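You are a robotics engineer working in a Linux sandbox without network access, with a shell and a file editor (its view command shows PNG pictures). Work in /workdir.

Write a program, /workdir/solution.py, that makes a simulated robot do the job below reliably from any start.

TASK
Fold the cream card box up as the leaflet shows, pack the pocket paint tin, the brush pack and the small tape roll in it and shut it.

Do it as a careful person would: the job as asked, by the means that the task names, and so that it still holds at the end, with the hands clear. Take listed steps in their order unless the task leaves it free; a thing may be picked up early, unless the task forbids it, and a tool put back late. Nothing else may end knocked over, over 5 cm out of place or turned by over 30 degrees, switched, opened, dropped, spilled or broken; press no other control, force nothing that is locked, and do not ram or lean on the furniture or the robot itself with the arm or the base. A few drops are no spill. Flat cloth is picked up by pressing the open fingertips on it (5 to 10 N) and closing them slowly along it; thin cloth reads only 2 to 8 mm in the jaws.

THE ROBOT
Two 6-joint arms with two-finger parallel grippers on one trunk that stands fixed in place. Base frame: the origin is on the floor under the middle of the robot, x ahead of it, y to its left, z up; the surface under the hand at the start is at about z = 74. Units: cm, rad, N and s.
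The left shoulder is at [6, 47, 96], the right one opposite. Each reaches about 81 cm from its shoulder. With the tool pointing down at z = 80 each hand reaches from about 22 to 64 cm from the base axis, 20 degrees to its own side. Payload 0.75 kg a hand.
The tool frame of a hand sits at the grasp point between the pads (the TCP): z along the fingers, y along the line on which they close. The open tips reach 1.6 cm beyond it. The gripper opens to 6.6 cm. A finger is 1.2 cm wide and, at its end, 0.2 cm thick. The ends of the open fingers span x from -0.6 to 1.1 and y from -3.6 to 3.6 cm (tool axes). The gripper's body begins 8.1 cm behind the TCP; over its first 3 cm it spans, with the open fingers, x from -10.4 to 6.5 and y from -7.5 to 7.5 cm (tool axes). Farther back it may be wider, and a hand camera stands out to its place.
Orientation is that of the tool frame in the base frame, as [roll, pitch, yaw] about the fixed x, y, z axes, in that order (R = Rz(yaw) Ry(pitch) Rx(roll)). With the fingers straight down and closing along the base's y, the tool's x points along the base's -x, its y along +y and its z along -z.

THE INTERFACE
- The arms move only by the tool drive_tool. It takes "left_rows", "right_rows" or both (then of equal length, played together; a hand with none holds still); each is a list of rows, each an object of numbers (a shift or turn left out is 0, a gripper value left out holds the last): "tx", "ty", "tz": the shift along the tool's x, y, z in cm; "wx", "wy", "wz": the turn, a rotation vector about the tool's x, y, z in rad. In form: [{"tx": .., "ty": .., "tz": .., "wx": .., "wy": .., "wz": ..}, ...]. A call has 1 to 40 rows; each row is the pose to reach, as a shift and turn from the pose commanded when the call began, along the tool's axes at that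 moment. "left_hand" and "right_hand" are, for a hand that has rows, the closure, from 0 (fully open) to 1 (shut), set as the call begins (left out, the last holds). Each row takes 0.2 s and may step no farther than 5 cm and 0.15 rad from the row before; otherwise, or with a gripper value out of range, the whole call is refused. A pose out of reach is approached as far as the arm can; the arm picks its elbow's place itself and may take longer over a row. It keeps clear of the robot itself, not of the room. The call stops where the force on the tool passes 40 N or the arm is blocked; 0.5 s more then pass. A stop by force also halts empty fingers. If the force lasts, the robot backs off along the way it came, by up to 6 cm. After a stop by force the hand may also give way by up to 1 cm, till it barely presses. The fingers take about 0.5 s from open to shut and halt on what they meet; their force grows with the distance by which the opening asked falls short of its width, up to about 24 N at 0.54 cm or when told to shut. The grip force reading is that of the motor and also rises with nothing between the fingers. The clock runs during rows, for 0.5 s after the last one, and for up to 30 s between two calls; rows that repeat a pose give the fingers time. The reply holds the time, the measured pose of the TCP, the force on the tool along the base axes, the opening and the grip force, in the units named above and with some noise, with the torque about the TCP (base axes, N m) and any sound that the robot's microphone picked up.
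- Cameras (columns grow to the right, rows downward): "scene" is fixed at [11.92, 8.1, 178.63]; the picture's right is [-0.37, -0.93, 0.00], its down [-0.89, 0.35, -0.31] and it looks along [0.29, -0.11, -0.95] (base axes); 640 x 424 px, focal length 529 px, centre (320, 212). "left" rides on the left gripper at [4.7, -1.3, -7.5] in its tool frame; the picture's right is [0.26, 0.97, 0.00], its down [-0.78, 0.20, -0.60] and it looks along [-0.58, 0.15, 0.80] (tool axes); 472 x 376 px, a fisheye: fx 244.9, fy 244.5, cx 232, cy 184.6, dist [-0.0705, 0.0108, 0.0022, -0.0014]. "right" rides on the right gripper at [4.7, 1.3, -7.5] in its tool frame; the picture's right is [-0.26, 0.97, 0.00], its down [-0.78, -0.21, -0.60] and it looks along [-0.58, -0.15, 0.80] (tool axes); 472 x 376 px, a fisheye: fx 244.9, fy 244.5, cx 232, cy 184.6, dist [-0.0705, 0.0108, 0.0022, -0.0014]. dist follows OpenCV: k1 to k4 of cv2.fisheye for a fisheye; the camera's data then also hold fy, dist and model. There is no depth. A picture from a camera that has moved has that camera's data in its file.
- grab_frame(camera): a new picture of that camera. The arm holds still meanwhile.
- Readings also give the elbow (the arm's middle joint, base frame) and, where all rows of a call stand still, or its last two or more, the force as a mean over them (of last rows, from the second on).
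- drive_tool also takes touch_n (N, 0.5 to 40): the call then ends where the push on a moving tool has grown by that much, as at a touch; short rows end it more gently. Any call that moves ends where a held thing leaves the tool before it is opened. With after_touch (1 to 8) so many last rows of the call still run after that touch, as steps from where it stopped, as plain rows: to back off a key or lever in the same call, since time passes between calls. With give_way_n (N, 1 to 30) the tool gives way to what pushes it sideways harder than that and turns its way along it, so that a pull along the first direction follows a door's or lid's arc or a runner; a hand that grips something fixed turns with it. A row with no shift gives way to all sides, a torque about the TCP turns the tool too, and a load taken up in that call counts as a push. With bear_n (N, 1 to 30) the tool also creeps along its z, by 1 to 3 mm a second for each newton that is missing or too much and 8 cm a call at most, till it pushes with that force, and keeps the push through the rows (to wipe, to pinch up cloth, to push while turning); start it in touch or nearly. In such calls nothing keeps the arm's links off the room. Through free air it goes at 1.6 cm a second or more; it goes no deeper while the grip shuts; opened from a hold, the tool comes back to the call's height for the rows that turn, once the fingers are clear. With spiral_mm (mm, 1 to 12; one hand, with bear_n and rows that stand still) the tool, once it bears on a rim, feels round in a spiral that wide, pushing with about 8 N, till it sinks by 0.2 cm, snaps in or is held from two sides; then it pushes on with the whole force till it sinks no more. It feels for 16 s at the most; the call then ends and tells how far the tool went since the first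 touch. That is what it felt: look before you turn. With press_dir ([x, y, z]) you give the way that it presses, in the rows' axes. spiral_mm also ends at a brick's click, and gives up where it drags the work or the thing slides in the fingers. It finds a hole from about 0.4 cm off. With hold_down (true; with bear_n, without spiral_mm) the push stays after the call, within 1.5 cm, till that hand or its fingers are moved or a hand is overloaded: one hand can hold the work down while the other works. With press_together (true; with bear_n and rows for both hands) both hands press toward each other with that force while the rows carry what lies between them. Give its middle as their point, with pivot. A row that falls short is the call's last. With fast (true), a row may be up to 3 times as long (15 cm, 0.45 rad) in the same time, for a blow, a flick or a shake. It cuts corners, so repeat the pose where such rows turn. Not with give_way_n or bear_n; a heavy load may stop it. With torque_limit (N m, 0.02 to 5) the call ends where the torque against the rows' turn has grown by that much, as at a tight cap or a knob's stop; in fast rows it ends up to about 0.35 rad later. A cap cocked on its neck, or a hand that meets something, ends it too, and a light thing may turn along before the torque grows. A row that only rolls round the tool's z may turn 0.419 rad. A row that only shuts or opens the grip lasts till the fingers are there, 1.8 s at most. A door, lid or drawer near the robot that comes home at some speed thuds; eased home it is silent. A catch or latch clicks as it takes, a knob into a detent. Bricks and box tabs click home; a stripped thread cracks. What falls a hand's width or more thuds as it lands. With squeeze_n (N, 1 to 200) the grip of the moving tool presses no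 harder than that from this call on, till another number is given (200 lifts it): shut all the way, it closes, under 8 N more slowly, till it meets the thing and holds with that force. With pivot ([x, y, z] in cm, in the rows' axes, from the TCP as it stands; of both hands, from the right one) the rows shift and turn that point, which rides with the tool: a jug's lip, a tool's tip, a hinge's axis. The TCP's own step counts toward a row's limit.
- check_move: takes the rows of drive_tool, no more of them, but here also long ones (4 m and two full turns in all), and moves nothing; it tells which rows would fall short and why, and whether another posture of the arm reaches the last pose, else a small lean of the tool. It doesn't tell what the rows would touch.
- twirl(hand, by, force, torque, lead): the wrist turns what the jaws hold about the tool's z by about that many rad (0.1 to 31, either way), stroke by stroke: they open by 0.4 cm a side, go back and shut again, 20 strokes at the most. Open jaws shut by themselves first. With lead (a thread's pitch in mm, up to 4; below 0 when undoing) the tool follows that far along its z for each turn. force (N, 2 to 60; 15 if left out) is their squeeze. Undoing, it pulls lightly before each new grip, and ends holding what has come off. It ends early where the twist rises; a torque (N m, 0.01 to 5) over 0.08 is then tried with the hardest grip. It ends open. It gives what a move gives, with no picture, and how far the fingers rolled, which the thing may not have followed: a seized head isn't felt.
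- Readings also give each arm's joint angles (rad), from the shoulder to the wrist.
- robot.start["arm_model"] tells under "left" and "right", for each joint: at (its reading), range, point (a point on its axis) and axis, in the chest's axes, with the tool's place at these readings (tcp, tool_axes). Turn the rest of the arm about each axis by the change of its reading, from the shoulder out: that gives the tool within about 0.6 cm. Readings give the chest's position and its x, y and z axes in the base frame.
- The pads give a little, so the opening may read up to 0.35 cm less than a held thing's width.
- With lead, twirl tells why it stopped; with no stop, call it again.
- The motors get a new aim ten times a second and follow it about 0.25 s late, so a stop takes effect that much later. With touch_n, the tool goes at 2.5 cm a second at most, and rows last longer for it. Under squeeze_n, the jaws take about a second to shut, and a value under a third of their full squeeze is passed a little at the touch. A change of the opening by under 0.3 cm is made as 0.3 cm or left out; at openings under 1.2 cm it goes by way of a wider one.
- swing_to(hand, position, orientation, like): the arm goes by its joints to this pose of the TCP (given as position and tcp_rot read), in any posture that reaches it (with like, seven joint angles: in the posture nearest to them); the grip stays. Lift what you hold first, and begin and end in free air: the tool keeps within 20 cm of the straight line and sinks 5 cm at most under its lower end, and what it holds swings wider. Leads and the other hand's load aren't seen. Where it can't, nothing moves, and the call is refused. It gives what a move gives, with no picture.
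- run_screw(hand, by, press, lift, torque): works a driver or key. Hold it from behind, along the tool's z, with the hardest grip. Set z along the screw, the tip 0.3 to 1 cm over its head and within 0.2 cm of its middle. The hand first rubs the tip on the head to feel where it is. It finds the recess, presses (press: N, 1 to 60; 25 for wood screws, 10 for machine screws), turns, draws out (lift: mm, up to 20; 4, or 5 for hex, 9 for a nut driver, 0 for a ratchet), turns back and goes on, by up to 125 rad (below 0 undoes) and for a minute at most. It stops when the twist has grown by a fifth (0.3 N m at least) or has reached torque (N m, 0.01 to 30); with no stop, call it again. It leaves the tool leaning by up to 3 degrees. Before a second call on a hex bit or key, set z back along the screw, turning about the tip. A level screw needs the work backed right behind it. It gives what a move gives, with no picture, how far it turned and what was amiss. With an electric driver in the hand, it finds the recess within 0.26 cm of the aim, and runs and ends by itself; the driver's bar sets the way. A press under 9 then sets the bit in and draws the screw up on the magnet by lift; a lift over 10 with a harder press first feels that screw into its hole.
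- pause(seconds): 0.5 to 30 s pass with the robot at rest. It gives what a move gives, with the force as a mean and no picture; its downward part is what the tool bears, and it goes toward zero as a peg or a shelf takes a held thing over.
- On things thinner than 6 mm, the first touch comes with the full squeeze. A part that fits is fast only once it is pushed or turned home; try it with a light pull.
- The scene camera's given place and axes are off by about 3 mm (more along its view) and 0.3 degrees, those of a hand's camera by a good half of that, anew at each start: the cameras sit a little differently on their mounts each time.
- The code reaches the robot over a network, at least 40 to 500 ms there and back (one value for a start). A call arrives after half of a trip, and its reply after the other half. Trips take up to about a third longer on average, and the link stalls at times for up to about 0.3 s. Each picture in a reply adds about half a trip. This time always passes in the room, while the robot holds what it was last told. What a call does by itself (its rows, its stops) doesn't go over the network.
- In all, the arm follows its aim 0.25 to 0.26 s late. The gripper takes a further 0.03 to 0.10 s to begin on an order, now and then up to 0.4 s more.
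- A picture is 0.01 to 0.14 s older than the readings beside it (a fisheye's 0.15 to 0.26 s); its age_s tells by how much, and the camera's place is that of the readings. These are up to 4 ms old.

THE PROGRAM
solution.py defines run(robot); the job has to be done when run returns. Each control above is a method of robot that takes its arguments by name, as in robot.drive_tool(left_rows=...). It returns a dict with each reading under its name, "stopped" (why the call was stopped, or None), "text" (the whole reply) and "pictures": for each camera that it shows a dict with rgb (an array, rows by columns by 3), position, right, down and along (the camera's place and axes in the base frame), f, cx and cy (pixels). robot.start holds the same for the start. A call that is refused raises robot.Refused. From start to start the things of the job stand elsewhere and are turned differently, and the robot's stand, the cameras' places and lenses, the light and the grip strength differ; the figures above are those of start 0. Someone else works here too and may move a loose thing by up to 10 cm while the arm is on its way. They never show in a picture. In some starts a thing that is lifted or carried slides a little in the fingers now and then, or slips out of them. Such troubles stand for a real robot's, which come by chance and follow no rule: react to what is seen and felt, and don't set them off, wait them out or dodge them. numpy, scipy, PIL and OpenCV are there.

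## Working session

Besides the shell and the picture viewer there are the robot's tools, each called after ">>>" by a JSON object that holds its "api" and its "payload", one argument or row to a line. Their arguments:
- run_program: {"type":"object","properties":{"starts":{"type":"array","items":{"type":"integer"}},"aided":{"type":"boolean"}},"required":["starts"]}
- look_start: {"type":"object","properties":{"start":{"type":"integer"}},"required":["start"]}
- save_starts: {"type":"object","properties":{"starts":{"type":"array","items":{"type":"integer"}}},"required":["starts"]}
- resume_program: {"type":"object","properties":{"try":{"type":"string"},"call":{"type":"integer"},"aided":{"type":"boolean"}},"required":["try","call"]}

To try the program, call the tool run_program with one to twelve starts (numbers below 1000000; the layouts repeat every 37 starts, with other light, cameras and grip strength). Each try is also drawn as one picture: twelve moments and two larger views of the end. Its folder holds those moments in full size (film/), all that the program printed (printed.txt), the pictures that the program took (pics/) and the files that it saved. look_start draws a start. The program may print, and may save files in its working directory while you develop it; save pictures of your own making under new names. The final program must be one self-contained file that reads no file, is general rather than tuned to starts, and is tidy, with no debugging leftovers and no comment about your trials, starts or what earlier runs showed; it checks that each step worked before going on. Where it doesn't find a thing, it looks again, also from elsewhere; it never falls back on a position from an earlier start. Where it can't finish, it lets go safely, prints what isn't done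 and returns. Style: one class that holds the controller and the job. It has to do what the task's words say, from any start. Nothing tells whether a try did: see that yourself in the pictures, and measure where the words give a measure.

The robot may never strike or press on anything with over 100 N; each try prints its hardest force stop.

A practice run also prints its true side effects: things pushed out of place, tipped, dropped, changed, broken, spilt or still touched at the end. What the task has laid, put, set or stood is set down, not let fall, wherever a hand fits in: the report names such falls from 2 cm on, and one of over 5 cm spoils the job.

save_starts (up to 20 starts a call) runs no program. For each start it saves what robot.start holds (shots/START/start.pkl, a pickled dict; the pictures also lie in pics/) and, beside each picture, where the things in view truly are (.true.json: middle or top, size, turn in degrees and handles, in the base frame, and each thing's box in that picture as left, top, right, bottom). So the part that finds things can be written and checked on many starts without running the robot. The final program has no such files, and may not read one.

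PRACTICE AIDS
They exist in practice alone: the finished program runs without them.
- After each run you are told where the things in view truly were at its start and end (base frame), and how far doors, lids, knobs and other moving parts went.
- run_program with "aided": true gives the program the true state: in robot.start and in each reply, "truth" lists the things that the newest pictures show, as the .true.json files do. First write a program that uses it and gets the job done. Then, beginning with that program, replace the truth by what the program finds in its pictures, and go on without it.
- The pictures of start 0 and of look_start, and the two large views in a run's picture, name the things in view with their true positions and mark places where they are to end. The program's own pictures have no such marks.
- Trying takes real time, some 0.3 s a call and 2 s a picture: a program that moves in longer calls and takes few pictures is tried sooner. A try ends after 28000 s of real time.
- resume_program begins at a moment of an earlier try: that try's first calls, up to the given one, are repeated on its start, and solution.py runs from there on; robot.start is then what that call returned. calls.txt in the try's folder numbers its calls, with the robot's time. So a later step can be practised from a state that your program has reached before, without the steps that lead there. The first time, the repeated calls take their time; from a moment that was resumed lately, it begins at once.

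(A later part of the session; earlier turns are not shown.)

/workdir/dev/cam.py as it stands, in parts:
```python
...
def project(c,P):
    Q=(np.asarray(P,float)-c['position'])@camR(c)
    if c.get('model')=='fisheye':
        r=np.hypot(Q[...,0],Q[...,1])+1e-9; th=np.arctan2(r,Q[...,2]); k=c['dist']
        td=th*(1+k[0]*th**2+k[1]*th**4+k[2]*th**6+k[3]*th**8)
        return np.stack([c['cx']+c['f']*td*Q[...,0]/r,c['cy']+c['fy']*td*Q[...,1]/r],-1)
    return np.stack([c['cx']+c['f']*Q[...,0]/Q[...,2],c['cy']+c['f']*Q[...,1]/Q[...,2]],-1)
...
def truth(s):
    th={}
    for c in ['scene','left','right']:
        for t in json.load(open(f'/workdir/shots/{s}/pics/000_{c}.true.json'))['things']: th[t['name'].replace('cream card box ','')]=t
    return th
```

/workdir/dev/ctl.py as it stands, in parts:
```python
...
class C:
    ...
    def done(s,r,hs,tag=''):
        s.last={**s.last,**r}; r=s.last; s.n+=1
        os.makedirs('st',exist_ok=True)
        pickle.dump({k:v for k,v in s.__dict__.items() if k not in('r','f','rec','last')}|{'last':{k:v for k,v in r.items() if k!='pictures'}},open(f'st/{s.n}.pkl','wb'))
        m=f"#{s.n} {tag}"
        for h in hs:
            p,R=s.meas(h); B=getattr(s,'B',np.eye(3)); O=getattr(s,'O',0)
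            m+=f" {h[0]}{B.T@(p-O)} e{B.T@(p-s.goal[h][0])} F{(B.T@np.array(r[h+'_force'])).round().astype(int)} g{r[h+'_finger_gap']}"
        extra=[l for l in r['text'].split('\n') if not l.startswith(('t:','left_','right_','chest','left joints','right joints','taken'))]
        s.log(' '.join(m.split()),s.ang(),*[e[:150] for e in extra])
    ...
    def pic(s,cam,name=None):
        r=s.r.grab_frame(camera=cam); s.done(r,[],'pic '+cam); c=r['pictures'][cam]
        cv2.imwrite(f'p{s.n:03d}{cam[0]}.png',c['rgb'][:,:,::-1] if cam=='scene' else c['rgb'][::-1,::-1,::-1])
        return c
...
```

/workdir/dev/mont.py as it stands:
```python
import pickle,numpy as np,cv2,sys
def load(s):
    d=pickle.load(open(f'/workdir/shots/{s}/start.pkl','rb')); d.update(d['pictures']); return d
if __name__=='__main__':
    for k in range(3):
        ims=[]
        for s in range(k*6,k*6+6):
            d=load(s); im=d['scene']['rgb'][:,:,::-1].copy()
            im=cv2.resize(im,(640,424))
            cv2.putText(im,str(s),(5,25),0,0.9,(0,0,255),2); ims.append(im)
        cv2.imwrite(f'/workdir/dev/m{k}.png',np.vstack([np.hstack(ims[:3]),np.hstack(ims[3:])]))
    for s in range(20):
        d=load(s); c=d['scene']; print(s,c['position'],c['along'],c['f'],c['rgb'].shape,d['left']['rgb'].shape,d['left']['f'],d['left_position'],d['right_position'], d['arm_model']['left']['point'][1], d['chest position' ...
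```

```bash
cd /workdir/dev; cat > job.py <<'E'
import itertools
import numpy as np, cv2
from scipy.spatial.transform import Rotation

HANDS = ('left', 'right')
def vec(*a): return np.array(a, float)
U, V, W = np.eye(3)
def unit(a): return a / (np.linalg.norm(a) + 1e-12)
def turn(axis, deg):
    x, y, z = axis; k = np.array([[0, -z, y], [z, 0, -x], [-y, x, 0]]); t = np.radians(deg)
    return np.eye(3) + np.sin(t) * k + (1 - np.cos(t)) * k @ k
def log_rot(R): return Rotation.from_matrix(R).as_rotvec()
def exp_rot(w): return Rotation.from_rotvec(w).as_matrix()
def upright(y): return np.column_stack([np.cross(y, -W), y, -W])
def lean(toward, deg): return turn(np.cross(W, toward), deg)
def heading(deg): return turn(W, deg) @ U
def sind(a): return np.sin(np.radians(a))
def cosd(a): return np.cos(np.radians(a))

TIP = vec(.25, 0, 1.6)
PLAY = vec(3, 17.5, 9, 4, 5.5, 5) * 1e-3
STIFFNESS = vec(150, 200, 218, 45, 48, 20)
# balls (x, y, z, radius) in tool axes
FINGER = np.array([[.3, .3, .8, .55], [.3, .7, -.6, .9], [.4, 1.2, -2.4, 1.4], [.5, 1.7, -4.8, 2.0], [.5, 2.1, -7.6, 2.3], [.5, 2., -10, 2.4]])
BODY = np.array([[x, y, -11, 2.6] for x in (-1.3, 1.3) for y in (-3.5, 0, 3.5)] + [[4.9, 0, -8.3, 2.4], [-4.5, 0, -12.5, 2.4],
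                [-8, 0, -11.3, 3.1], [0, 0, -15, 3.6], [0, 0, -20, 4.]])

def mirrored(half): return half + [(-u, v) for u, v in half[::-1]]
def make_panels():
    """name: (parent, point on the hinge, outward direction, outline), all in the flat blank"""
    p = {'base': (None, None, None, mirrored([(8.65, -8.15), (8.65, 8.15)])),
         'front': ('base', (0, -8.15), -V, mirrored([(8.75, -13.06), (8.75, -8.15)])),
         'rim': ('front', (0, -13.06), -V, mirrored([(8.4, -13.76), (8.4, -13.06)])),
         'inner': ('rim', (0, -13.76), -V, mirrored([(3, -18.4), (3.2, -18.7), (6.2, -18.7), (6.4, -18.4), (8.15, -18.4), (8.3, -13.76)])),
         'back': ('base', (0, 8.15), V, mirrored([(8.75, 8.15), (8.75, 13.06)])),
         'lid': ('back', (0, 13.06), V, mirrored([(8.2, 13.06), (8.2, 28.4)])),
         'flap': ('lid', (0, 28.4), V, mirrored([(7.8, 28.4), (7.8, 31.3), (6.6, 32.5)]))}
    for name, s in (('near', -1), ('far', 1)):
        def side(points): return [(s * u, v) for u, v in points][::s]
        p[name] = ('base', (s * 8.65, 0), s * U, side([(8.65, -7.82), (13.6, -7.82), (13.6, 7.82), (8.65, 7.82)]))
        p[name + ' front ear'] = (name, (s * 11, -7.82), -V, side([(8.9, -13.8), (12.4, -13.8), (13.45, -11.8), (13.45, -7.82), (8.9, -7.82)]))
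        p[name + ' back ear'] = (name, (s * 11, 7.82), V, side([(8.9, 7.82), (13.45, 7.82), (13.45, 11.5), (12.4, 13.5), (8.9, 13.5)]))
        p[name + ' wing'] = ('lid', (s * 8.2, 21), s * U, side([(8.2, 13.7), (10, 14.8), (11.5, 16.8), (12.3, 18.3), (12.3, 26.2), (8.2, 27.6)]))
    return p
PANELS = make_panels()

class Failed(Exception): pass

class Packer:
    def __init__(self, robot):
        self.robot = robot
        self.last = dict(robot.start)
        self.arm = {}
        for h in HANDS:
            m = robot.start['arm_model'][h]
            used = [i for i, r in enumerate(m['range']) if r[1] > r[0]]
            axes = np.array(m['axis'])[used]
            chest = np.array(robot.start['chest position'])
            self.arm[h] = dict(used=used, at=np.array(m['at'])[used], range=np.array(m['range'])[used],
                               point=np.array(m['point'])[used] + chest, axis=axes / np.linalg.norm(axes, axis=1)[:, None],
                               tcp=np.array(m['tcp']) + chest, R=Rotation.from_matrix(np.array(m['tool_axes']).T).as_matrix())
        self.aim = {h: self.tcp(h) for h in HANDS}
        self.goal = {h: self.tip(h) for h in HANDS}
        self.way = {h: np.zeros(6) for h in HANDS}
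        self.push = {h: np.zeros(3) for h in HANDS}
        self.angle = {n: 0. for n in PANELS}
        self.table = 74.
        self.blocks = []

    # ---- arm model
    def fk(self, h, q):
        a = self.arm[h]; R = np.eye(3); t = np.zeros(3); points = []; axes = []
        for point, axis, dq in zip(a['point'], a['axis'], q - a['at']):
            points.append(R @ point + t); axes.append(R @ axis)
            step = turn(axis, np.degrees(dq)); t = t + R @ (point - step @ point); R = R @ step
        p = R @ a['tcp'] + t
        return p, R @ a['R'], np.vstack([np.cross(axes, p - np.array(points)).T, np.array(axes).T])

    def posture(self, h, p, R):
        """Joint angles for a TCP pose in closed form, and the reach that is left (cm)."""
        a = self.arm[h]; shoulder, elbow, wrist = a['point'][[1, 2, 4]]
        upper, fore = np.linalg.norm(elbow - shoulder), np.linalg.norm(wrist - elbow)
        def angles(w, R):
            d = w - shoulder; r = min(np.linalg.norm(d), upper + fore - .3)
            waist = np.arctan2(d[1], d[0]); out = heading(np.degrees(waist)); across = np.cross(W, out)
            rise = np.arctan2(d[2], np.hypot(d[0], d[1])) + np.arccos(np.clip((upper**2 + r * r - fore**2) / (2 * upper * r), -1, 1))
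            bend = np.arccos(np.clip((r * r - upper**2 - fore**2) / (2 * upper * fore), -1, 1))
            f = out * np.cos(rise - bend) + W * np.sin(rise - bend); pitch = unit(np.cross(f, R[:, 2]))
            return vec(-waist, -rise, bend, np.arctan2(np.cross(across, pitch) @ f, across @ pitch), np.arccos(np.clip(f @ R[:, 2], -1, 1)),
                       np.arctan2(np.cross(pitch, R[:, 1]) @ -R[:, 2], pitch @ R[:, 1]))
        w = p + R @ a['R'].T @ (wrist - a['tcp'])
        return a['at'] + angles(w, R) - angles(wrist, a['R']), upper + fore - np.linalg.norm(w - shoulder)

    def ik(self, h, p, R):
        q, spare = self.posture(h, p, R)
        for _ in range(2 if spare > .5 else 0):
            p1, R1, J = self.fk(h, q)
            q = q + np.linalg.solve(J.T @ J + 1e-4 * np.eye(6), J.T @ np.r_[p - p1, log_rot(R @ R1.T)])
        return q

    def tcp(self, h):
        return np.array(self.last[h + '_position']), Rotation.from_euler('xyz', self.last[h + '_tcp_rot']).as_matrix()

    def tip(self, h):
        p, R = self.tcp(h)
        return p + R @ TIP, R

    def gap(self, h): return self.last[h + '_finger_gap']

    # ---- motion
    def call(self, name, **args):
        reply = getattr(self.robot, name)(**args)
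        self.last.update(reply)
        return reply

    @staticmethod
    def between(a, b, n):
        w = log_rot(a[1].T @ b[1])
        return [(a[0] + (b[0] - a[0]) * i / n, a[1] @ exp_rot(w * i / n)) for i in range(1, n + 1)]

    @staticmethod
    def steps(a, b, shift, angle):
        return int(max(np.linalg.norm(b[0] - a[0]) / shift, np.linalg.norm(log_rot(a[1].T @ b[1])) / angle) - 1e-6) + 1

    def move(self, h, poses, step=3., swing=.12, push=None, rows=1, grip=None, free=True, **options):
        """Lead the fingertips through poses, allowing for the joints' play and for the push wanted at the end."""
        path = [self.goal[h]]
        for pose in poses:
            path += self.between(path[-1], pose, max(rows, self.steps(path[-1], pose, step, swing)))
        qs = [self.ik(h, *self.tcp(h))] + [self.ik(h, p - R @ TIP, R) for p, R in path[1:]]
        force = np.zeros(3) if push is None else push
        way, mark, aims = self.way[h].copy(), qs[0].copy(), [self.aim[h]]
        for i, q in enumerate(qs):
            ahead = qs[min(i + 1, len(qs) - 1)]
            moved = np.abs(ahead - mark) > vec(1, 1, 1.5, 3, 3, 5) * 1e-3
            way[moved] = np.sign(ahead - mark)[moved]; mark[moved] = ahead[moved]
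            f = self.push[h] + (force - self.push[h]) * i / (len(qs) - 1)
            aim = self.fk(h, q + way * PLAY + self.fk(h, q)[2][:3].T @ f / 100 / STIFFNESS)[:2]
            aims += self.between(aims[-1], aim, self.steps(aims[-1], aim, 4.8, .145))
        self.way[h], self.push[h], self.goal[h] = way, force, path[-1]
        if grip is not None: options[h + '_hand'] = float(np.clip(1 - grip / 6.6, 0, 1))
        for i in range(1, len(aims), 40):
            p0, R0 = self.aim[h]
            table = [dict(zip(('tx', 'ty', 'tz', 'wx', 'wy', 'wz'), map(float, np.r_[R0.T @ (p - p0), log_rot(R0.T @ R)]))) for p, R in aims[i:i + 40]]
            self.aim[h] = aims[i:i + 40][-1]
            if self.call('drive_tool', **{h + '_rows': table}, **options)['stopped']:
                self.aim[h], self.goal[h], self.way[h], self.push[h] = self.tcp(h), self.tip(h), np.zeros(6), np.zeros(3)
                return False
        if free and push is None:
            q, asked = self.ik(h, *self.tcp(h)), self.ik(h, *self.aim[h])
            self.aim[h] = self.fk(h, asked - np.where(np.abs(q - qs[0]) > .003, .7, .3) * (asked - q - way * PLAY))[:2]
        return True

    def go(self, h, p, R=None, **options):
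        return self.move(h, [(p, self.goal[h][1] if R is None else R)], **options)

    def shift(self, h, d, **options): return self.go(h, self.goal[h][0] + d, **options)

    def grip(self, h, gap, rows=4, **options):
        push = self.push[h] if self.push[h].any() else None
        return self.shift(h, 0, grip=gap, rows=rows, push=push, free=False, **options)

    def travel(self, h, p, R, height=9., **options):
        """Rise to a height over the table, swing across by the joints, and come down to the pose."""
        p0, R0 = self.goal[h]
        a, b = (vec(*x[:2], max(x[2], self.table + height)) for x in (p0, p))
        qa, qb = self.ik(h, a - R0 @ TIP, R0), self.ik(h, b - R @ TIP, R)
        n = int(max(np.linalg.norm(b - a) / 6, np.abs(qb - qa).max() / .3)) + 1
        poses = [(a, R0)] if a[2] > p0[2] else []
        for i in range(1, n):
            Ri = self.fk(h, qa + (qb - qa) * i / n)[1]
            poses.append((self.reachable(h, a + (b - a) * i / n, Ri), Ri))
        return self.move(h, poses + [(self.reachable(h, b, R), R), (p, R)], step=4., swing=.14, **options)

    def reachable(self, h, p, R):
        short = 1.2 - self.posture(h, p - R @ TIP, R)[1]
        return p + max(short, 0) * unit((self.arm[h]['point'][1] - p + 21 * R[:, 2]) * vec(1, 1, 0))

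    # ---- room
    def balls(self, p, R, gap):
        b = np.vstack([FINGER + [0, gap / 2, 0, 0], (FINGER + [0, gap / 2, 0, 0]) * [1, -1, 1, 1], BODY])
        return np.column_stack([p + (b[:, :3] - TIP) @ R.T, b[:, 3]])

    def hand_balls(self, h): return self.balls(*self.goal[h], self.gap(h))

    def margin(self, h, poses, gap, avoid=None, panels=()):
        """The least room (cm) that the poses leave: to the end of reach, joint stops, furniture, panels and the balls avoid."""
        least = 9.
        low, high = self.arm[h]['range'].T
        for p, R in poses:
            q, spare = self.posture(h, p - R @ TIP, R)
            least = min(least, spare - 1.2, 10 * (min((q - low).min(), (high - q).min(), q[4] - .25) - .05))
        if least < -3: return least
        b = np.stack([self.balls(p, R, gap) for p, R in poses])
        least = min(least, (b[:, 12:, 2] - b[:, 12:, 3]).min() - self.table, (b[:, [4, 10], 2] - 2.3).min() - self.table + 1)
        b = b.reshape(-1, 4)
        for centre, axes, half in self.blocks + [self.panel_block(n) for n in panels]:
            d = np.abs((b[:, :3] - centre) @ axes) - half
            least = min(least, (np.linalg.norm(np.maximum(d, 0), axis=1) + np.minimum(d.max(1), 0) - b[:, 3]).min() + (1 if half[2] < .2 else 0))
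        if avoid is not None:
            least = min(least, (np.linalg.norm(b[:, None, :3] - avoid[:, :3], axis=2) - b[:, None, 3] - avoid[:, 3]).min())
        return least

    def choose(self, h, options, gap, enough=2., **room):
        """options: (cost, poses, tag). The cheapest one with room to spare."""
        best = None
        for cost, poses, tag in sorted(options, key=lambda o: o[0]):
            if best and cost > best[0]: break
            m = self.margin(h, poses, gap, **room)
            score = cost + 12 * max(0, enough - m) + 60 * max(0, -m)
            if not best or score < best[0]: best = score, tag, m
        self.note('choose', h, round(best[0]), 'margin', round(best[2], 1))
        return best[1]

    def note(self, *a): pass

    # ---- box model
    def at(self, u, v, w=0.): return self.O + self.B @ vec(u, v, w)

    def placed(self, name, angles=None):
        """Rotation and shift that carry a panel from the flat blank to its place in the box frame."""
        parent, hinge, out, _ = PANELS[name]
        if parent is None: return np.eye(3), np.zeros(3)
        angles = angles or self.angle
        R, t = self.placed(parent, angles); own = turn(np.cross(out, W), angles[name]); pivot = vec(*hinge, .15)
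        return R @ own, t + R @ (pivot - own @ pivot)

    def panel_block(self, name):
        R, t = self.placed(name); outline = np.array(PANELS[name][3]); lo, hi = outline.min(0), outline.max(0)
        return self.at(*(R @ vec(*(lo + hi) / 2, .15) + t)), self.B @ R, vec(*(hi - lo) / 2, .15)
E
cat > dv.py <<'E'
"""development wrapper: truth, log, resume"""
import os,pickle,json,glob
from job import *
import job
np.set_printoptions(precision=2,suppress=True,linewidth=220)
NAMES={'left side':'near','right side':'far','front wall':'front','wall top':'rim','inner wall':'inner','back wall':'back','lid':'lid','lid flap':'flap',
 'left front ear':'near front ear','left back ear':'near back ear','right front ear':'far front ear','right back ear':'far back ear','left lid wing':'near wing','right lid wing':'far wing'}
SH={'near':'N','far':'F','front':'fr','rim':'rim','inner':'in','back':'bk','lid':'lid','flap':'flap','near front ear':'nf','near back ear':'nb','far front ear':'ff','far back ear':'fb','near wing':'nw','far wing':'fw'}
class Dev(Packer):
    def __init__(s,robot,resume=None):
        s.f=open('log.txt','w'); os.makedirs('st',exist_ok=True); s.quiet=False
        if resume:
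            d=glob.glob('/workdir/runs/%03d_*'%resume[0])[0]
            s.__dict__.update(pickle.load(open(f'{d}/st/{resume[1]}.pkl','rb'))); s.robot=robot; s.last.update(robot.start)
        else:
            s.n=0; s.true={}; s.shown={}; super().__init__(robot)
        s.tag=''; s.take()
    def note(s,*a): print('   ',*a,file=s.f,flush=True)
    def take(s):
        for t in s.last.get('truth',[]):
            n=t['name'].replace('cream card box ',''); s.true[NAMES.get(n,n)]=t
    def box(s):
        b=s.true['cream card box']; s.O=vec(*b['centre'][:2],74); s.B=turn(W,b['yaw'])
        for n in PANELS:
            if n in s.true: s.angle[n]=s.true[n]['now']
    def state(s):
        now={SH[n]:round(t['now']) for n,t in s.true.items() if n in SH}
        b=s.true.get('cream card box')
        if b: now['B']=f"{b['centre'][0]},{b['centre'][1]},{b['centre'][2]-74.1:.1f}/{b['yaw']:.0f}/{b['tilt']}"
        out=' '.join(f'{k}={v}' for k,v in now.items() if s.shown.get(k,0)!=v); s.shown=now; return out
    def save(s):
        pickle.dump({k:v for k,v in s.__dict__.items() if k not in('robot','f','last')}|{'last':{k:v for k,v in s.last.items() if k!='pictures'}},open(f'st/{s.n}.pkl','wb'))
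    def call(s,name,**a):
        r=super().call(name,**a); s.n+=1; s.take()
        m=f'#{s.n} {s.tag}'; s.tag=''
        for h in HANDS:
            if h+'_rows' in a:
                p,R=s.tip(h); B=getattr(s,'B',np.eye(3)); O=getattr(s,'O',0); f=lambda x:','.join('%.1f'%y for y in x)
                m+=f" {h[0]} {f(B.T@(p-O))} e{f(B.T@(p-s.goal[h][0]))} F{','.join('%.0f'%y for y in B.T@r[h+'_force'])} g{r[h+'_finger_gap']}"
        if name=='grab_frame':
            c=r['pictures'][a['camera']]; m+=' pic '+a['camera']
            cv2.imwrite(f"p{s.n:03d}{a['camera'][0]}.png",c['rgb'][:,:,::-1] if a['camera']=='scene' else c['rgb'][::-1,::-1,::-1])
        extra=[l[:130] for l in r['text'].split('\n') if not l.startswith(('t:','left_','right_','chest','left joints','right joints','taken'))]
        st=s.state()
        if not s.quiet or st or extra: print(m,'|',st,*extra,file=s.f,flush=True)
        s.save(); return r
    def move(s,*a,**k):
        r=super().move(*a,**k); s.save(); return r
    def pic(s,cam): return s.call('grab_frame',camera=cam)['pictures'][cam]
    def wait(s,t): s.tag='wait'; s.call('pause',seconds=t)
E
cat > t1.py <<'E'
from dv import *
from mont import load
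from cam import project
class R0: pass
ims=[]
for st in (0,3,5,12):
    r=R0(); r.start=load(st); c=Packer(r)
    for h in HANDS:
        a=c.arm[h]; err=0
        for i in range(200):
            q=a['at']+np.random.uniform(-1,1,6)*[.6,.4,.6,1.2,.5,1.8]; p,R,_=c.fk(h,q); err=max(err,np.abs(c.ik(h,p,R)-q).max())
        print(st,h,round(err,4),c.posture(h,*c.tcp(h)),a['at'])
    im=cv2.resize(r.start['scene']['rgb'][:,:,::-1],None,fx=3,fy=3); im=np.clip(255*(im/255.)**.6,0,255).astype(np.uint8); cam=r.start['scene']
    h='right' if st in(0,3) else 'left'
    for b in c.balls(*c.tip(h),6.6):
        px=project(cam,b[:3])*3+1; cv2.circle(im,tuple(px.astype(int)),int(3*b[3]*cam['f']/((b[:3]-cam['position'])@cam['along'])),(0,255,0),1)
    x,y=(project(cam,c.tip(h)[0]+[0,0,12])*3).astype(int); im=cv2.copyMakeBorder(im,300,300,300,300,0); ims.append(im[y+50:y+550,x+50:x+550])
cv2.imwrite('a.png',np.vstack([np.hstack(ims[:2]),np.hstack(ims[2:])]))
E
python3 t1.py
```

```text
0 left 56.989 (array([ 0.92,  0.37,  1.14, -0.  ,  1.65,  0.92]), np.float64(6.567380133007099)) [0.92 0.37 1.14 0.   1.65 0.92]
0 right 10.3292 (array([0.71, 0.11, 1.46, 0.  , 1.57, 0.7 ]), np.float64(11.744163513346052)) [0.71 0.11 1.46 0.   1.57 0.7 ]
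3 left 52.8385 (array([0.89, 0.24, 1.45, 0.  , 1.46, 0.89]), np.float64(11.618565769045674)) [0.89 0.24 1.46 0.   1.46 0.89]
3 right 53.516 (array([ 0.91,  0.29,  1.32, -0.  ,  1.54,  0.91]), np.float64(9.366938383983864)) [ 0.91  0.29  1.32 -0.    1.54  0.9 ]
5 left 39.2683 (array([0.91, 0.31, 1.4 , 0.  , 1.44, 0.91]), np.float64(10.698263219893931)) [0.91 0.31 1.4  0.   1.44 0.91]
5 right 11.5354 (array([0.89, 0.22, 1.45, 0.  , 1.48, 0.89]), np.float64(11.499636771365125)) [0.89 0.22 1.45 0.   1.48 0.89]
12 left 8.0358 (array([1.  , 0.83, 0.48, 0.  , 1.84, 1.  ]), np.float64(0.6127445155718618)) [1.   0.83 0.48 0.   1.84 1.  ]
12 right 27.6737 (array([ 0.52, -0.32,  1.93,  0.  ,  1.55,  0.51]), np.float64(21.282748637464017)) [ 0.52 -0.32  1.93  0.    1.55  0.51]
```

View /workdir/dev/a.png

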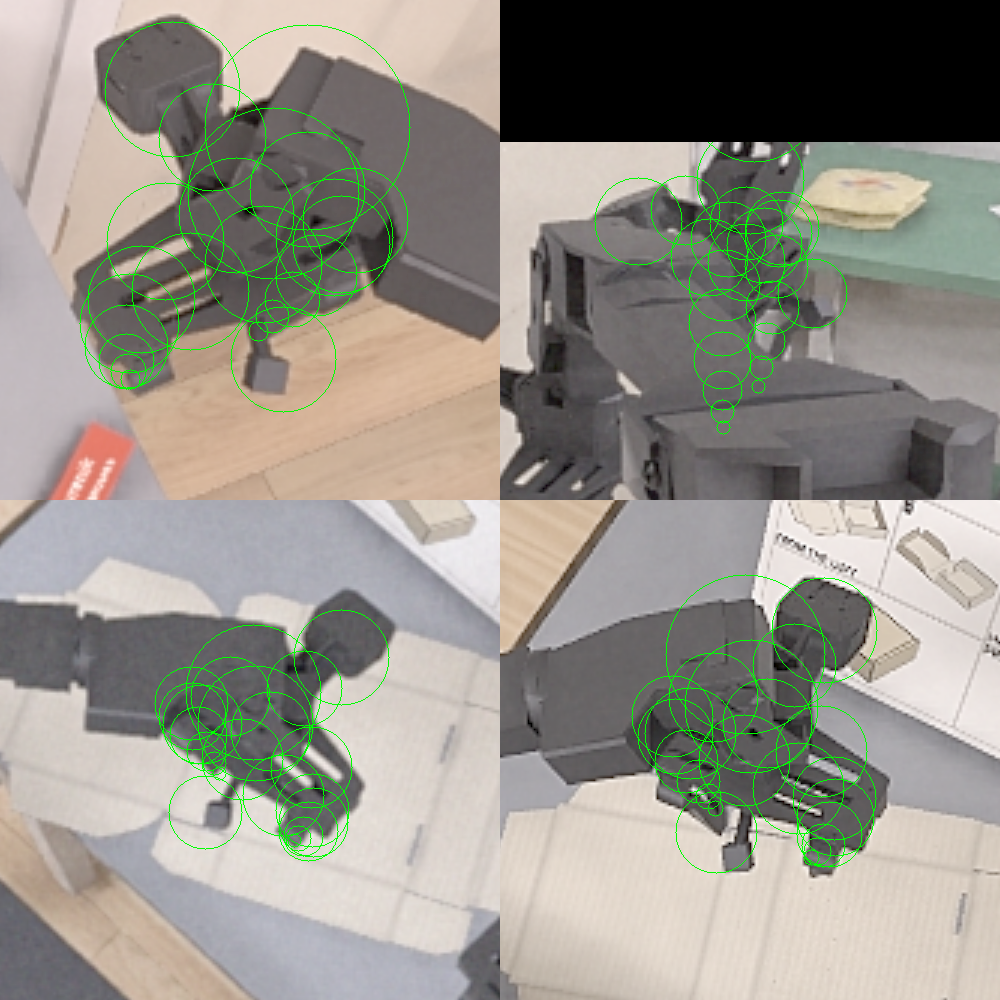

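```bash
cd /workdir/dev; python3 - <<'E'
s=open('job.py').read()
s=s.replace("bend, np.arctan2(np.cross(across, pitch) @ f,","bend, np.arctan2(np.cross(across, pitch) @ -f,")
s=s.replace("""[[x, y, -11, 2.6] for x in (-1.3, 1.3) for y in (-3.5, 0, 3.5)] + [[4.9, 0, -8.3, 2.4],""","""[[x, y, -10.5, 2.3] for x in (-1.2, 1.2) for y in (-5.4, -1.8, 1.8, 5.4)] + [[5, 1, -8, 1.7], [5, -1, -8, 1.7],""")
s=s.replace(", [.5, 2.1, -7.6, 2.3], [.5, 2., -10, 2.4]])",", [.5, 2.1, -7.6, 2.3]])").replace("b[:, 12:, 2] - b[:, 12:, 3]","b[:, 10:, 2] - b[:, 10:, 3]").replace("b[:, [4, 10], 2]","b[:, [4, 9], 2]")
open('job.py','w').write(s)
E
python3 t1.py | cut -c1-20
cd ..; cat > solution.py <<'E'
import sys,time; sys.path.insert(0,'/workdir/dev')
from dv import *
def run(robot):
    c=Dev(robot); c.box(); P=c.at; h='left'
    c.go('right',vec(30,-35,100))
    for s in (1,-1):
        n=c.B@U*s; ax=np.cross(n,W); v=4
        def pose(p,phi,g=6.6,which=-1,R0=None):
            R0=Rb if R0 is None else R0
            R=turn(ax,phi)@R0; return p-R@vec(0,np.sign(R0[:,1]@n)*which*g/2,0),R
        opts=[]
        for b in range(0,45,5):
            for f in (1,-1):
                R0=lean(c.B@V,-b)@upright(n*f)
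                R0=lean(c.B@V,b)@upright(n*f) if (lean(c.B@V,b)@-W)@(c.B@V)<0 else R0
                opts.append((b,[pose(P(s*7.8,v,0),x,R0=R0) for x in(-8,20,45)],(R0,b,f)))
        Rb,b,f=c.choose(h,opts,6.6); c.note(b,f); sg=f
        def fing(which):
            p,R=c.tip(h); return c.B.T@(p+R@vec(0,sg*which*c.gap(h)/2,0)-c.O)
        def say(t): c.note(t,'anchor',fing(-1),'outer',fing(1),'grip',c.last[h+'_grasp_force'])
        c.travel(h,*pose(P(s*14.4,v,1.5),-8,which=1))
        c.go(h,*pose(P(s*14.4,v,0.1),-8,which=1),step=.3,push=-8*W); say('touch')
        zo=fing(1)[2]
        c.go(h,*pose(P(s*14.4,v,1),-8,which=1),step=.5)
        a=P(s*7.8,v,zo+.3); phi=4
        c.go(h,*pose(a+W*.8,phi),swing=.05)
        c.go(h,*pose(a,phi),step=.3,push=-18*W,rows=4); say('anchor')
        for i in range(4):
            d=fing(1)[2]-zo
            if d<.06: break
            phi-=np.degrees((d-.02)/6.6)
            c.go(h,*pose(a,phi),push=-18*W,rows=3); say('phi %.1f'%phi)
        c.pic(h)
        for bite in range(3):
            c.grip(h,0,rows=10,squeeze_n=8); say('squeeze')
            for ph in (12,28,45):
                c.go(h,*pose(a,ph,c.gap(h)),push=-18*W,swing=.04)
            c.wait(2)
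            c.pic(h)
            c.go(h,*pose(a,45),push=-18*W,rows=4,grip=6.6)
            phi=3
            c.move(h,[pose(a,x) for x in (35,25,15,phi)],push=-18*W); say('back')
        c.shift(h,W*8)
E
```

```text
0 left 0.0 (array([0
0 right 144.9167 (ar
3 left 0.0 (array([0
3 right 48.9507 (arr
5 left 0.0 (array([0
5 right 55.4948 (arr
12 left 0.605 (array
12 right 382.4584 (a
```

>>> {"api": "run_program", "payload": {
  "starts": [13],
  "aided": true
}}

```text
start 13: the program ran to its end; ended at 163 s after 70 calls; force stops 2, the hardest at 52 N; side effects: none; picture: runs/015_start13/film.png
truly, at the start (base frame, cm): cream card box middle [39.9, 2.0, 74.1], turned 0.0 degrees; pocket paint tin middle [62.4, -29.0, 74.8], turned -166.0 degrees; cream card box inside top [39.9, 2.2, 74.3], turned 0.0 degrees; brush pack middle [41.8, -26.2, 74.8], turned 32.0 degrees; small tape roll middle [28.0, -22.1, 74.9], turned 157.0 degrees; cream card box left side middle [28.8, 2.1, 74.1], turned to 0.0 degrees (shut 90.0, open 0.0); cream card box front wall middle [39.9, -8.6, 74.1], turned to -0.0 degrees (shut 90.0, open 0.0); cream card box back wall middle [39.9, 12.7, 74.1], turned to -0.0 degrees (shut 90.0, open 0.0); cream card box left front ear middle [28.8, -8.7, 74.1], turned to -0.0 degrees (shut 90.0, open 0.0); cream card box left back ear middle [28.8, 12.7, 74.1], turned to 0.0 degrees (shut 90.0, open 0.0); cream card box wall top middle [39.9, -11.4, 74.1], turned to -0.0 degrees (shut 90.0, open 0.0); cream card box right side middle [51.0, 2.0, 74.1], turned to 0.0 degrees (shut 90.0, open 0.0); cream card box inner wall middle [39.9, -14.1, 74.1], turned to 0.0 degrees (shut 90.0, open 0.0); cream card box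 right front ear middle [51.0, -8.7, 74.1], turned to -0.0 degrees (shut 90.0, open 0.0); cream card box right back ear middle [51.0, 12.6, 74.1], turned to 0.0 degrees (shut 90.0, open 0.0); cream card box lid middle [40.0, 22.8, 74.1], turned to 0.0 degrees (shut 90.0, open 0.0)
truly, at the end (base frame, cm): cream card box middle [38.3, 2.2, 74.2], turned 1.0 degrees; pocket paint tin middle [62.4, -29.0, 74.8], turned -166.0 degrees; cream card box inside top [38.3, 2.4, 74.3], turned 1.0 degrees; brush pack middle [41.8, -26.2, 74.8], turned 32.0 degrees; small tape roll middle [28.0, -22.1, 74.9], turned 157.0 degrees; cream card box left back ear middle [27.0, 12.6, 74.2], turned to 0.4 degrees (shut 90.0, open 0.0); cream card box left side middle [27.2, 2.1, 74.2], turned to 0.0 degrees (shut 90.0, open 0.0); cream card box back wall middle [38.1, 12.9, 74.1], turned to -0.0 degrees (shut 90.0, open 0.0); cream card box left lid wing middle [27.8, 23.1, 74.2], turned to 0.0 degrees (shut 90.0, open 0.0); cream card box left front ear middle [27.3, -8.7, 74.2], turned to 0.9 degrees (shut 90.0, open 0.0); cream card box lid middle [37.9, 23.0, 74.1], turned to 0.0 degrees (shut 90.0, open 0.0); cream card box front wall middle [38.4, -8.4, 74.2], turned to 0.6 degrees (shut 90.0, open 0.0); cream card box right back ear middle [49.2, 13.0, 74.2], turned to 0.3 degrees (shut 90.0, open 0.0); cream card box right side middle [49.4, 2.4, 74.2], turned to 0.1 degrees (shut 90.0, open 0.0); cream card box wall top middle [38.5, -11.2, 74.2], turned to 0.2 degrees (shut 90.0, open 0.0); cream card box inner wall middle [38.5, -13.9, 74.2], turned to 0.1 degrees (shut 90.0, open 0.0)
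truly, parts that move: cream card box left side turns from 90 (shut) to 0 (open) degrees: 0 at the start, 0 to 0.2 on the way, 0 at the end; cream card box front wall turns from 90 (shut) to 0 (open) degrees: -0 at the start, -0 to 0.8 on the way, 0.6 at the end; cream card box back wall turns from 90 (shut) to 0 (open) degrees: -0 at the start, -0.3 to 0.3 on the way, -0 at the end; cream card box left front ear turns from 90 (shut) to 0 (open) degrees: -0 at the start, -0 to 1.2 on the way, 0.9 at the end; cream card box left back ear turns from 90 (shut) to 0 (open) degrees: 0 at the start, 0 to 0.4 on the way, 0.4 at the end; cream card box wall top turns from 90 (shut) to 0 (open) degrees: -0 at the start, -0 to 0.2 on the way, 0.2 at the end; cream card box right side turns from 90 (shut) to 0 (open) degrees: 0 at the start, 0 to 0.1 on the way, 0.1 at the end; cream card box inner wall turns from 90 (shut) to 0 (open) degrees: 0 at the start, 0 to 0.1 on the way, 0.1 at the end
```

```bash
cd /workdir/dev; ./lg 200| cut -c1-170
```

```text
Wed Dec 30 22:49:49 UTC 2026
/workdir/runs/015_start13
#1  r -10.0,-37.2,26.0 e-0.1,-0.2,0.0 F8,3,3 g6.6 | B=39.9,2.0,0.0/0/0
    choose left 50 margin -0.1
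    20 1
#2  l 11.0,4.1,1.6 e-0.1,0.1,-0.3 F3,-2,2 g6.6 | 
#3  l 11.2,4.0,0.8 e0.1,0.0,0.2 F-16,14,18 g6.45 | 
    touch anchor [7.99 4.07 1.2 ] outer [14.38  4.03  0.34] grip 0.0
#4  l 10.7,4.2,1.1 e-0.4,0.2,-0.4 F10,-7,-2 g6.6 | 
#5  l 11.1,3.9,1.3 e0.0,-0.1,-0.4 F14,-9,-4 g6.6 | 
#6  l 10.8,4.1,0.6 e-0.3,0.1,-0.2 F10,-6,22 g6.55 | 
    anchor anchor [7.57 4.05 0.46] outer [14.11  4.21  0.8 ] grip 0.0
#7  l 10.8,4.2,0.4 e-0.3,0.2,-0.2 F-11,8,21 g6.55 | B=39.8,2.2,0.1/0/0
    phi 0.2 anchor [7.51 4.28 0.44] outer [14.06  4.21  0.45] grip 0.1
#8  l 10.8,4.3,0.5 e-0.3,0.3,-0.1 F-12,10,23 g6.53 | 
    phi -0.6 anchor [7.55 4.3  0.53] outer [14.08  4.23  0.43] grip 0.2
#9  l 10.8,4.3,0.5 e-0.3,0.3,-0.1 F-14,11,24 g6.5 | 
    phi -1.1 anchor [7.58 4.3  0.57] outer [14.08  4.22  0.42] grip 0.1
#10  l 10.9,4.2,0.5 e-0.2,0.2,-0.0 F-9,6,23 g6.5 | 
    phi -1.6 anchor [7.63 4.28 0.61] outer [14.12  4.21  0.4 ] grip 0.0
#11  pic left | 
#12  l 11.8,4.2,0.4 e0.7,0.2,-0.1 F1,0,16 g4.47 | B=39.9,2.2,0.0/0/0
    squeeze anchor [9.55 4.25 0.45] outer [14.01  4.24  0.4 ] grip 5.5
#13  l 9.5,4.6,0.9 e-0.5,0.6,-0.2 F3,0,16 g1.7 | B=39.2,2.4,0.0/1/0
#14  l 8.2,4.4,1.1 e-0.3,0.4,0.0 F9,-10,12 g0.0 | B=39.4,2.7,0.0/1/0
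#15  l 7.4,4.3,0.0 e-0.4,0.3,-0.6 F-2,4,23 g0.0 | B=39.9,2.5,0.0/1/0
#16 wait | 
#17  pic left | 
#18  l 9.4,4.2,2.6 e-0.7,0.2,-0.4 F-9,8,14 g6.5 | B=39.4,2.4,0.0/1/0
#19  l 11.6,5.1,0.6 e0.5,1.1,-0.2 F-2,6,19 g6.5 | B=38.9,2.8,0.0/2/0
    back anchor [8.37 5.04 0.45] outer [14.86  5.1   0.77] grip 0.0
#20  l 10.8,4.5,0.5 e-0.3,0.5,-0.3 F-5,8,28 g3.85 | B=39.3,2.3,0.0/1/0
    squeeze anchor [8.84 4.48 0.45] outer [12.69  4.49  0.59] grip 6.6
#21  l 8.9,4.5,0.8 e-0.8,0.5,-0.2 F1,-2,11 g0.0 | B=39.4,2.5,0.0/1/0
#22  l 7.8,4.4,1.0 e0.0,0.4,0.4 F9,-9,13 g0.0 | B=39.0,2.8,0.0/1/0
#23  l 7.2,4.3,0.1 e-0.6,0.3,-0.6 F-2,4,22 g0.0 | B=39.6,2.6,0.0/1/0
#24 wait | 
#25  pic left | 
#26  l 9.3,4.0,2.6 e-0.8,0.0,-0.4 F-8,7,12 g6.53 | B=39.3,2.3,0.0/2/0
#27  l 11.6,5.0,0.6 e0.5,1.0,-0.2 F-3,7,20 g6.5 | B=38.9,2.7,0.0/2/0
    back anchor [8.38 4.94 0.47] outer [14.87  5.01  0.8 ] grip 0.1
#28  l 10.8,4.4,0.6 e-0.3,0.4,-0.2 F3,2,13 g3.75 | B=39.3,2.3,0.0/1/0
    squeeze anchor [8.96 4.38 0.52] outer [12.71  4.35  0.68] grip 8.6
#29  l 8.8,4.5,0.8 e-0.8,0.5,-0.2 F2,-1,11 g0.0 | B=39.3,2.5,0.0/1/0
#30  l 7.8,4.3,1.0 e0.0,0.3,0.4 F10,-10,13 g0.0 | B=38.9,2.8,0.1/1/0
#31  l 7.1,4.2,0.1 e-0.7,0.2,-0.6 F-4,4,22 g0.0 | B=39.4,2.6,0.0/1/0
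#32 wait | 
#33  pic left | 
#34  l 9.3,4.0,2.6 e-0.8,0.0,-0.4 F-9,8,13 g6.5 | B=39.2,2.4,0.0/1/0
#35  l 11.6,5.1,0.6 e0.5,1.1,-0.2 F-3,8,21 g6.5 | B=38.7,3.0,0.0/2/0
    back anchor [8.36 5.03 0.44] outer [14.85  5.1   0.78] grip 0.0
#36  l 11.3,3.6,8.6 e0.2,-0.4,-0.2 F-1,1,-4 g6.58 | B=38.4,3.0,0.1/2/0
    choose left 12 margin 1.8
    10 1
#37  l -11.0,4.1,2.3 e0.1,0.1,0.3 F1,-2,3 g6.58 | 
#38  l -11.0,4.1,1.0 e0.2,0.1,0.5 F-5,9,20 g6.6 | B=38.4,2.9,0.1/2/0
    touch anchor [-7.7   4.05  1.52] outer [-14.23   4.05   0.55] grip 0.8
#39  l -11.1,3.9,1.5 e-0.0,-0.1,0.1 F-1,2,-5 g6.58 | B=38.3,2.9,0.1/2/0
#40  l -10.9,4.1,2.1 e0.2,0.1,0.2 F-5,7,2 g6.58 | 
#41  l -11.3,4.3,0.8 e-0.2,0.3,-0.3 F-4,8,24 g6.5 | B=38.3,2.9,0.0/2/0
    anchor anchor [-8.04  4.36  0.57] outer [-14.52   4.31   1.06] grip 0.0
#42  l -11.4,4.3,0.6 e-0.3,0.3,-0.2 F5,-10,10 g6.58 | 
    phi -0.2 anchor [-8.13  4.25  0.66] outer [-14.71   4.35   0.64] grip 0.3
#43  l -11.5,4.4,0.6 e-0.4,0.4,-0.2 F5,-11,11 g6.58 | B=38.3,3.0,0.0/2/0
    phi -0.8 anchor [-8.18  4.33  0.67] outer [-14.76   4.42   0.61] grip 0.0
#44  l -11.5,4.4,0.6 e-0.4,0.4,-0.2 F5,-9,11 g6.6 | 
    phi -1.1 anchor [-8.19  4.33  0.67] outer [-14.79   4.42   0.53] grip 0.0
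#45  pic left | 
#46  l -10.5,4.5,0.6 e0.6,0.5,-0.2 F3,2,19 g3.25 | B=37.6,3.1,0.0/2/0
    squeeze anchor [-8.92  4.48  0.59] outer [-12.16   4.49   0.51] grip 2.9
#47  l -9.7,4.8,0.2 e-0.3,0.8,-0.9 F-4,7,17 g0.0 | B=36.7,3.2,0.0/2/0
#48  l -8.9,4.3,-0.1 e-1.1,0.3,-0.9 F-14,12,24 g0.0 | B=37.6,2.5,0.0/2/0
#49  l -8.7,4.1,-0.3 e-0.9,0.1,-1.2 F-14,9,22 g0.0 | B=37.9,2.3,0.0/2/0
#50 wait | 
#51  pic left | 
#52  l -9.6,4.0,2.2 e0.5,-0.0,-1.0 F11,-9,8 g6.47 | B=39.3,2.3,0.0/3/0
#53  l -11.2,4.4,0.8 e-0.1,0.4,-0.2 F7,-10,10 g6.6 | B=38.8,2.9,0.0/2/0
    back anchor [-7.92  4.37  0.6 ] outer [-14.51   4.46   0.95] grip 0.6
#54  l -11.3,4.5,0.6 e-0.2,0.5,-0.4 F-2,5,5 g2.98 | B=37.2,3.0,0.1/2/0
    squeeze anchor [-9.8   4.49  0.54] outer [-12.77   4.48   0.7 ] grip 0.3
#55  l -10.4,4.7,0.2 e-1.1,0.7,-0.9 F-12,11,22 g0.0 | B=36.5,2.9,0.0/2/0
#56  l -9.0,4.1,-0.1 e-1.2,0.1,-0.9 F-14,9,22 g0.0 | B=37.9,2.2,0.0/2/0
#57  l -8.7,4.0,-0.3 e-0.9,-0.0,-1.2 F-13,8,23 g0.0 | B=38.3,2.1,0.0/2/0
#58 wait | 
#59  pic left | B=38.4,2.1,0.0/2/0
#60  l -8.9,3.2,1.8 e1.3,-0.8,-1.4 F-9,10,8 g5.25 | fr=1 nf=1 B=39.9,1.2,0.0/1/0 stops so far: 1, the hardest at 46 N stopped in row 2 (left hand): the force on the tool 
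#61  l -11.0,4.5,0.6 e0.1,0.5,-0.4 F4,-6,18 g2.52 | B=38.0,2.5,0.0/1/0 stops so far: 1, the hardest at 46 N
    back anchor [-9.73  4.52  0.53] outer [-12.25   4.49   0.67] grip 0.1
#62  l -10.7,4.5,0.5 e0.4,0.5,-0.6 F2,4,13 g0.0 | fr=0 B=37.1,2.5,0.0/1/0 stops so far: 1, the hardest at 46 N
    squeeze anchor [-10.69   4.53   0.47] outer [-10.69   4.53   0.47] grip 1.6
#63  l -9.3,4.1,0.2 e-1.5,0.1,-0.7 F-16,10,31 g0.0 | B=38.2,1.8,0.0/1/0 stops so far: 1, the hardest at 46 N
#64  l -9.0,4.2,-0.1 e-1.2,0.2,-0.9 F-16,9,28 g0.0 | B=38.6,1.7,0.0/1/0 stops so far: 1, the hardest at 46 N
#65  l -8.7,4.0,-0.3 e-0.9,0.0,-1.2 F-18,11,29 g0.0 | B=39.0,1.6,0.0/1/0 stops so far: 1, the hardest at 46 N
#66 wait |  stops so far: 1, the hardest at 46 N
#67  pic left | 
#68  l -8.8,3.4,1.1 e1.3,-0.6,-2.1 F-1,-0,2 g3.45 | fr=1 B=40.1,1.0,0.1/1/0 stops so far: 2, the hardest at 52 N stopped in row 2 (left hand): the force on the tool passe
#69  l -11.1,4.8,0.5 e-0.0,0.8,-0.6 F4,-3,21 g0.5 | B=38.4,2.0,0.0/1/0 stops so far: 2, the hardest at 52 N
    back anchor [-10.87   4.8    0.44] outer [-11.37   4.79   0.47] grip 0.0
#70  l -10.9,4.3,7.9 e0.2,0.3,-1.1 F-2,1,-5 g0.55 | B=38.3,2.2,0.1/1/0 stops so far: 2, the hardest at 52 N
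```

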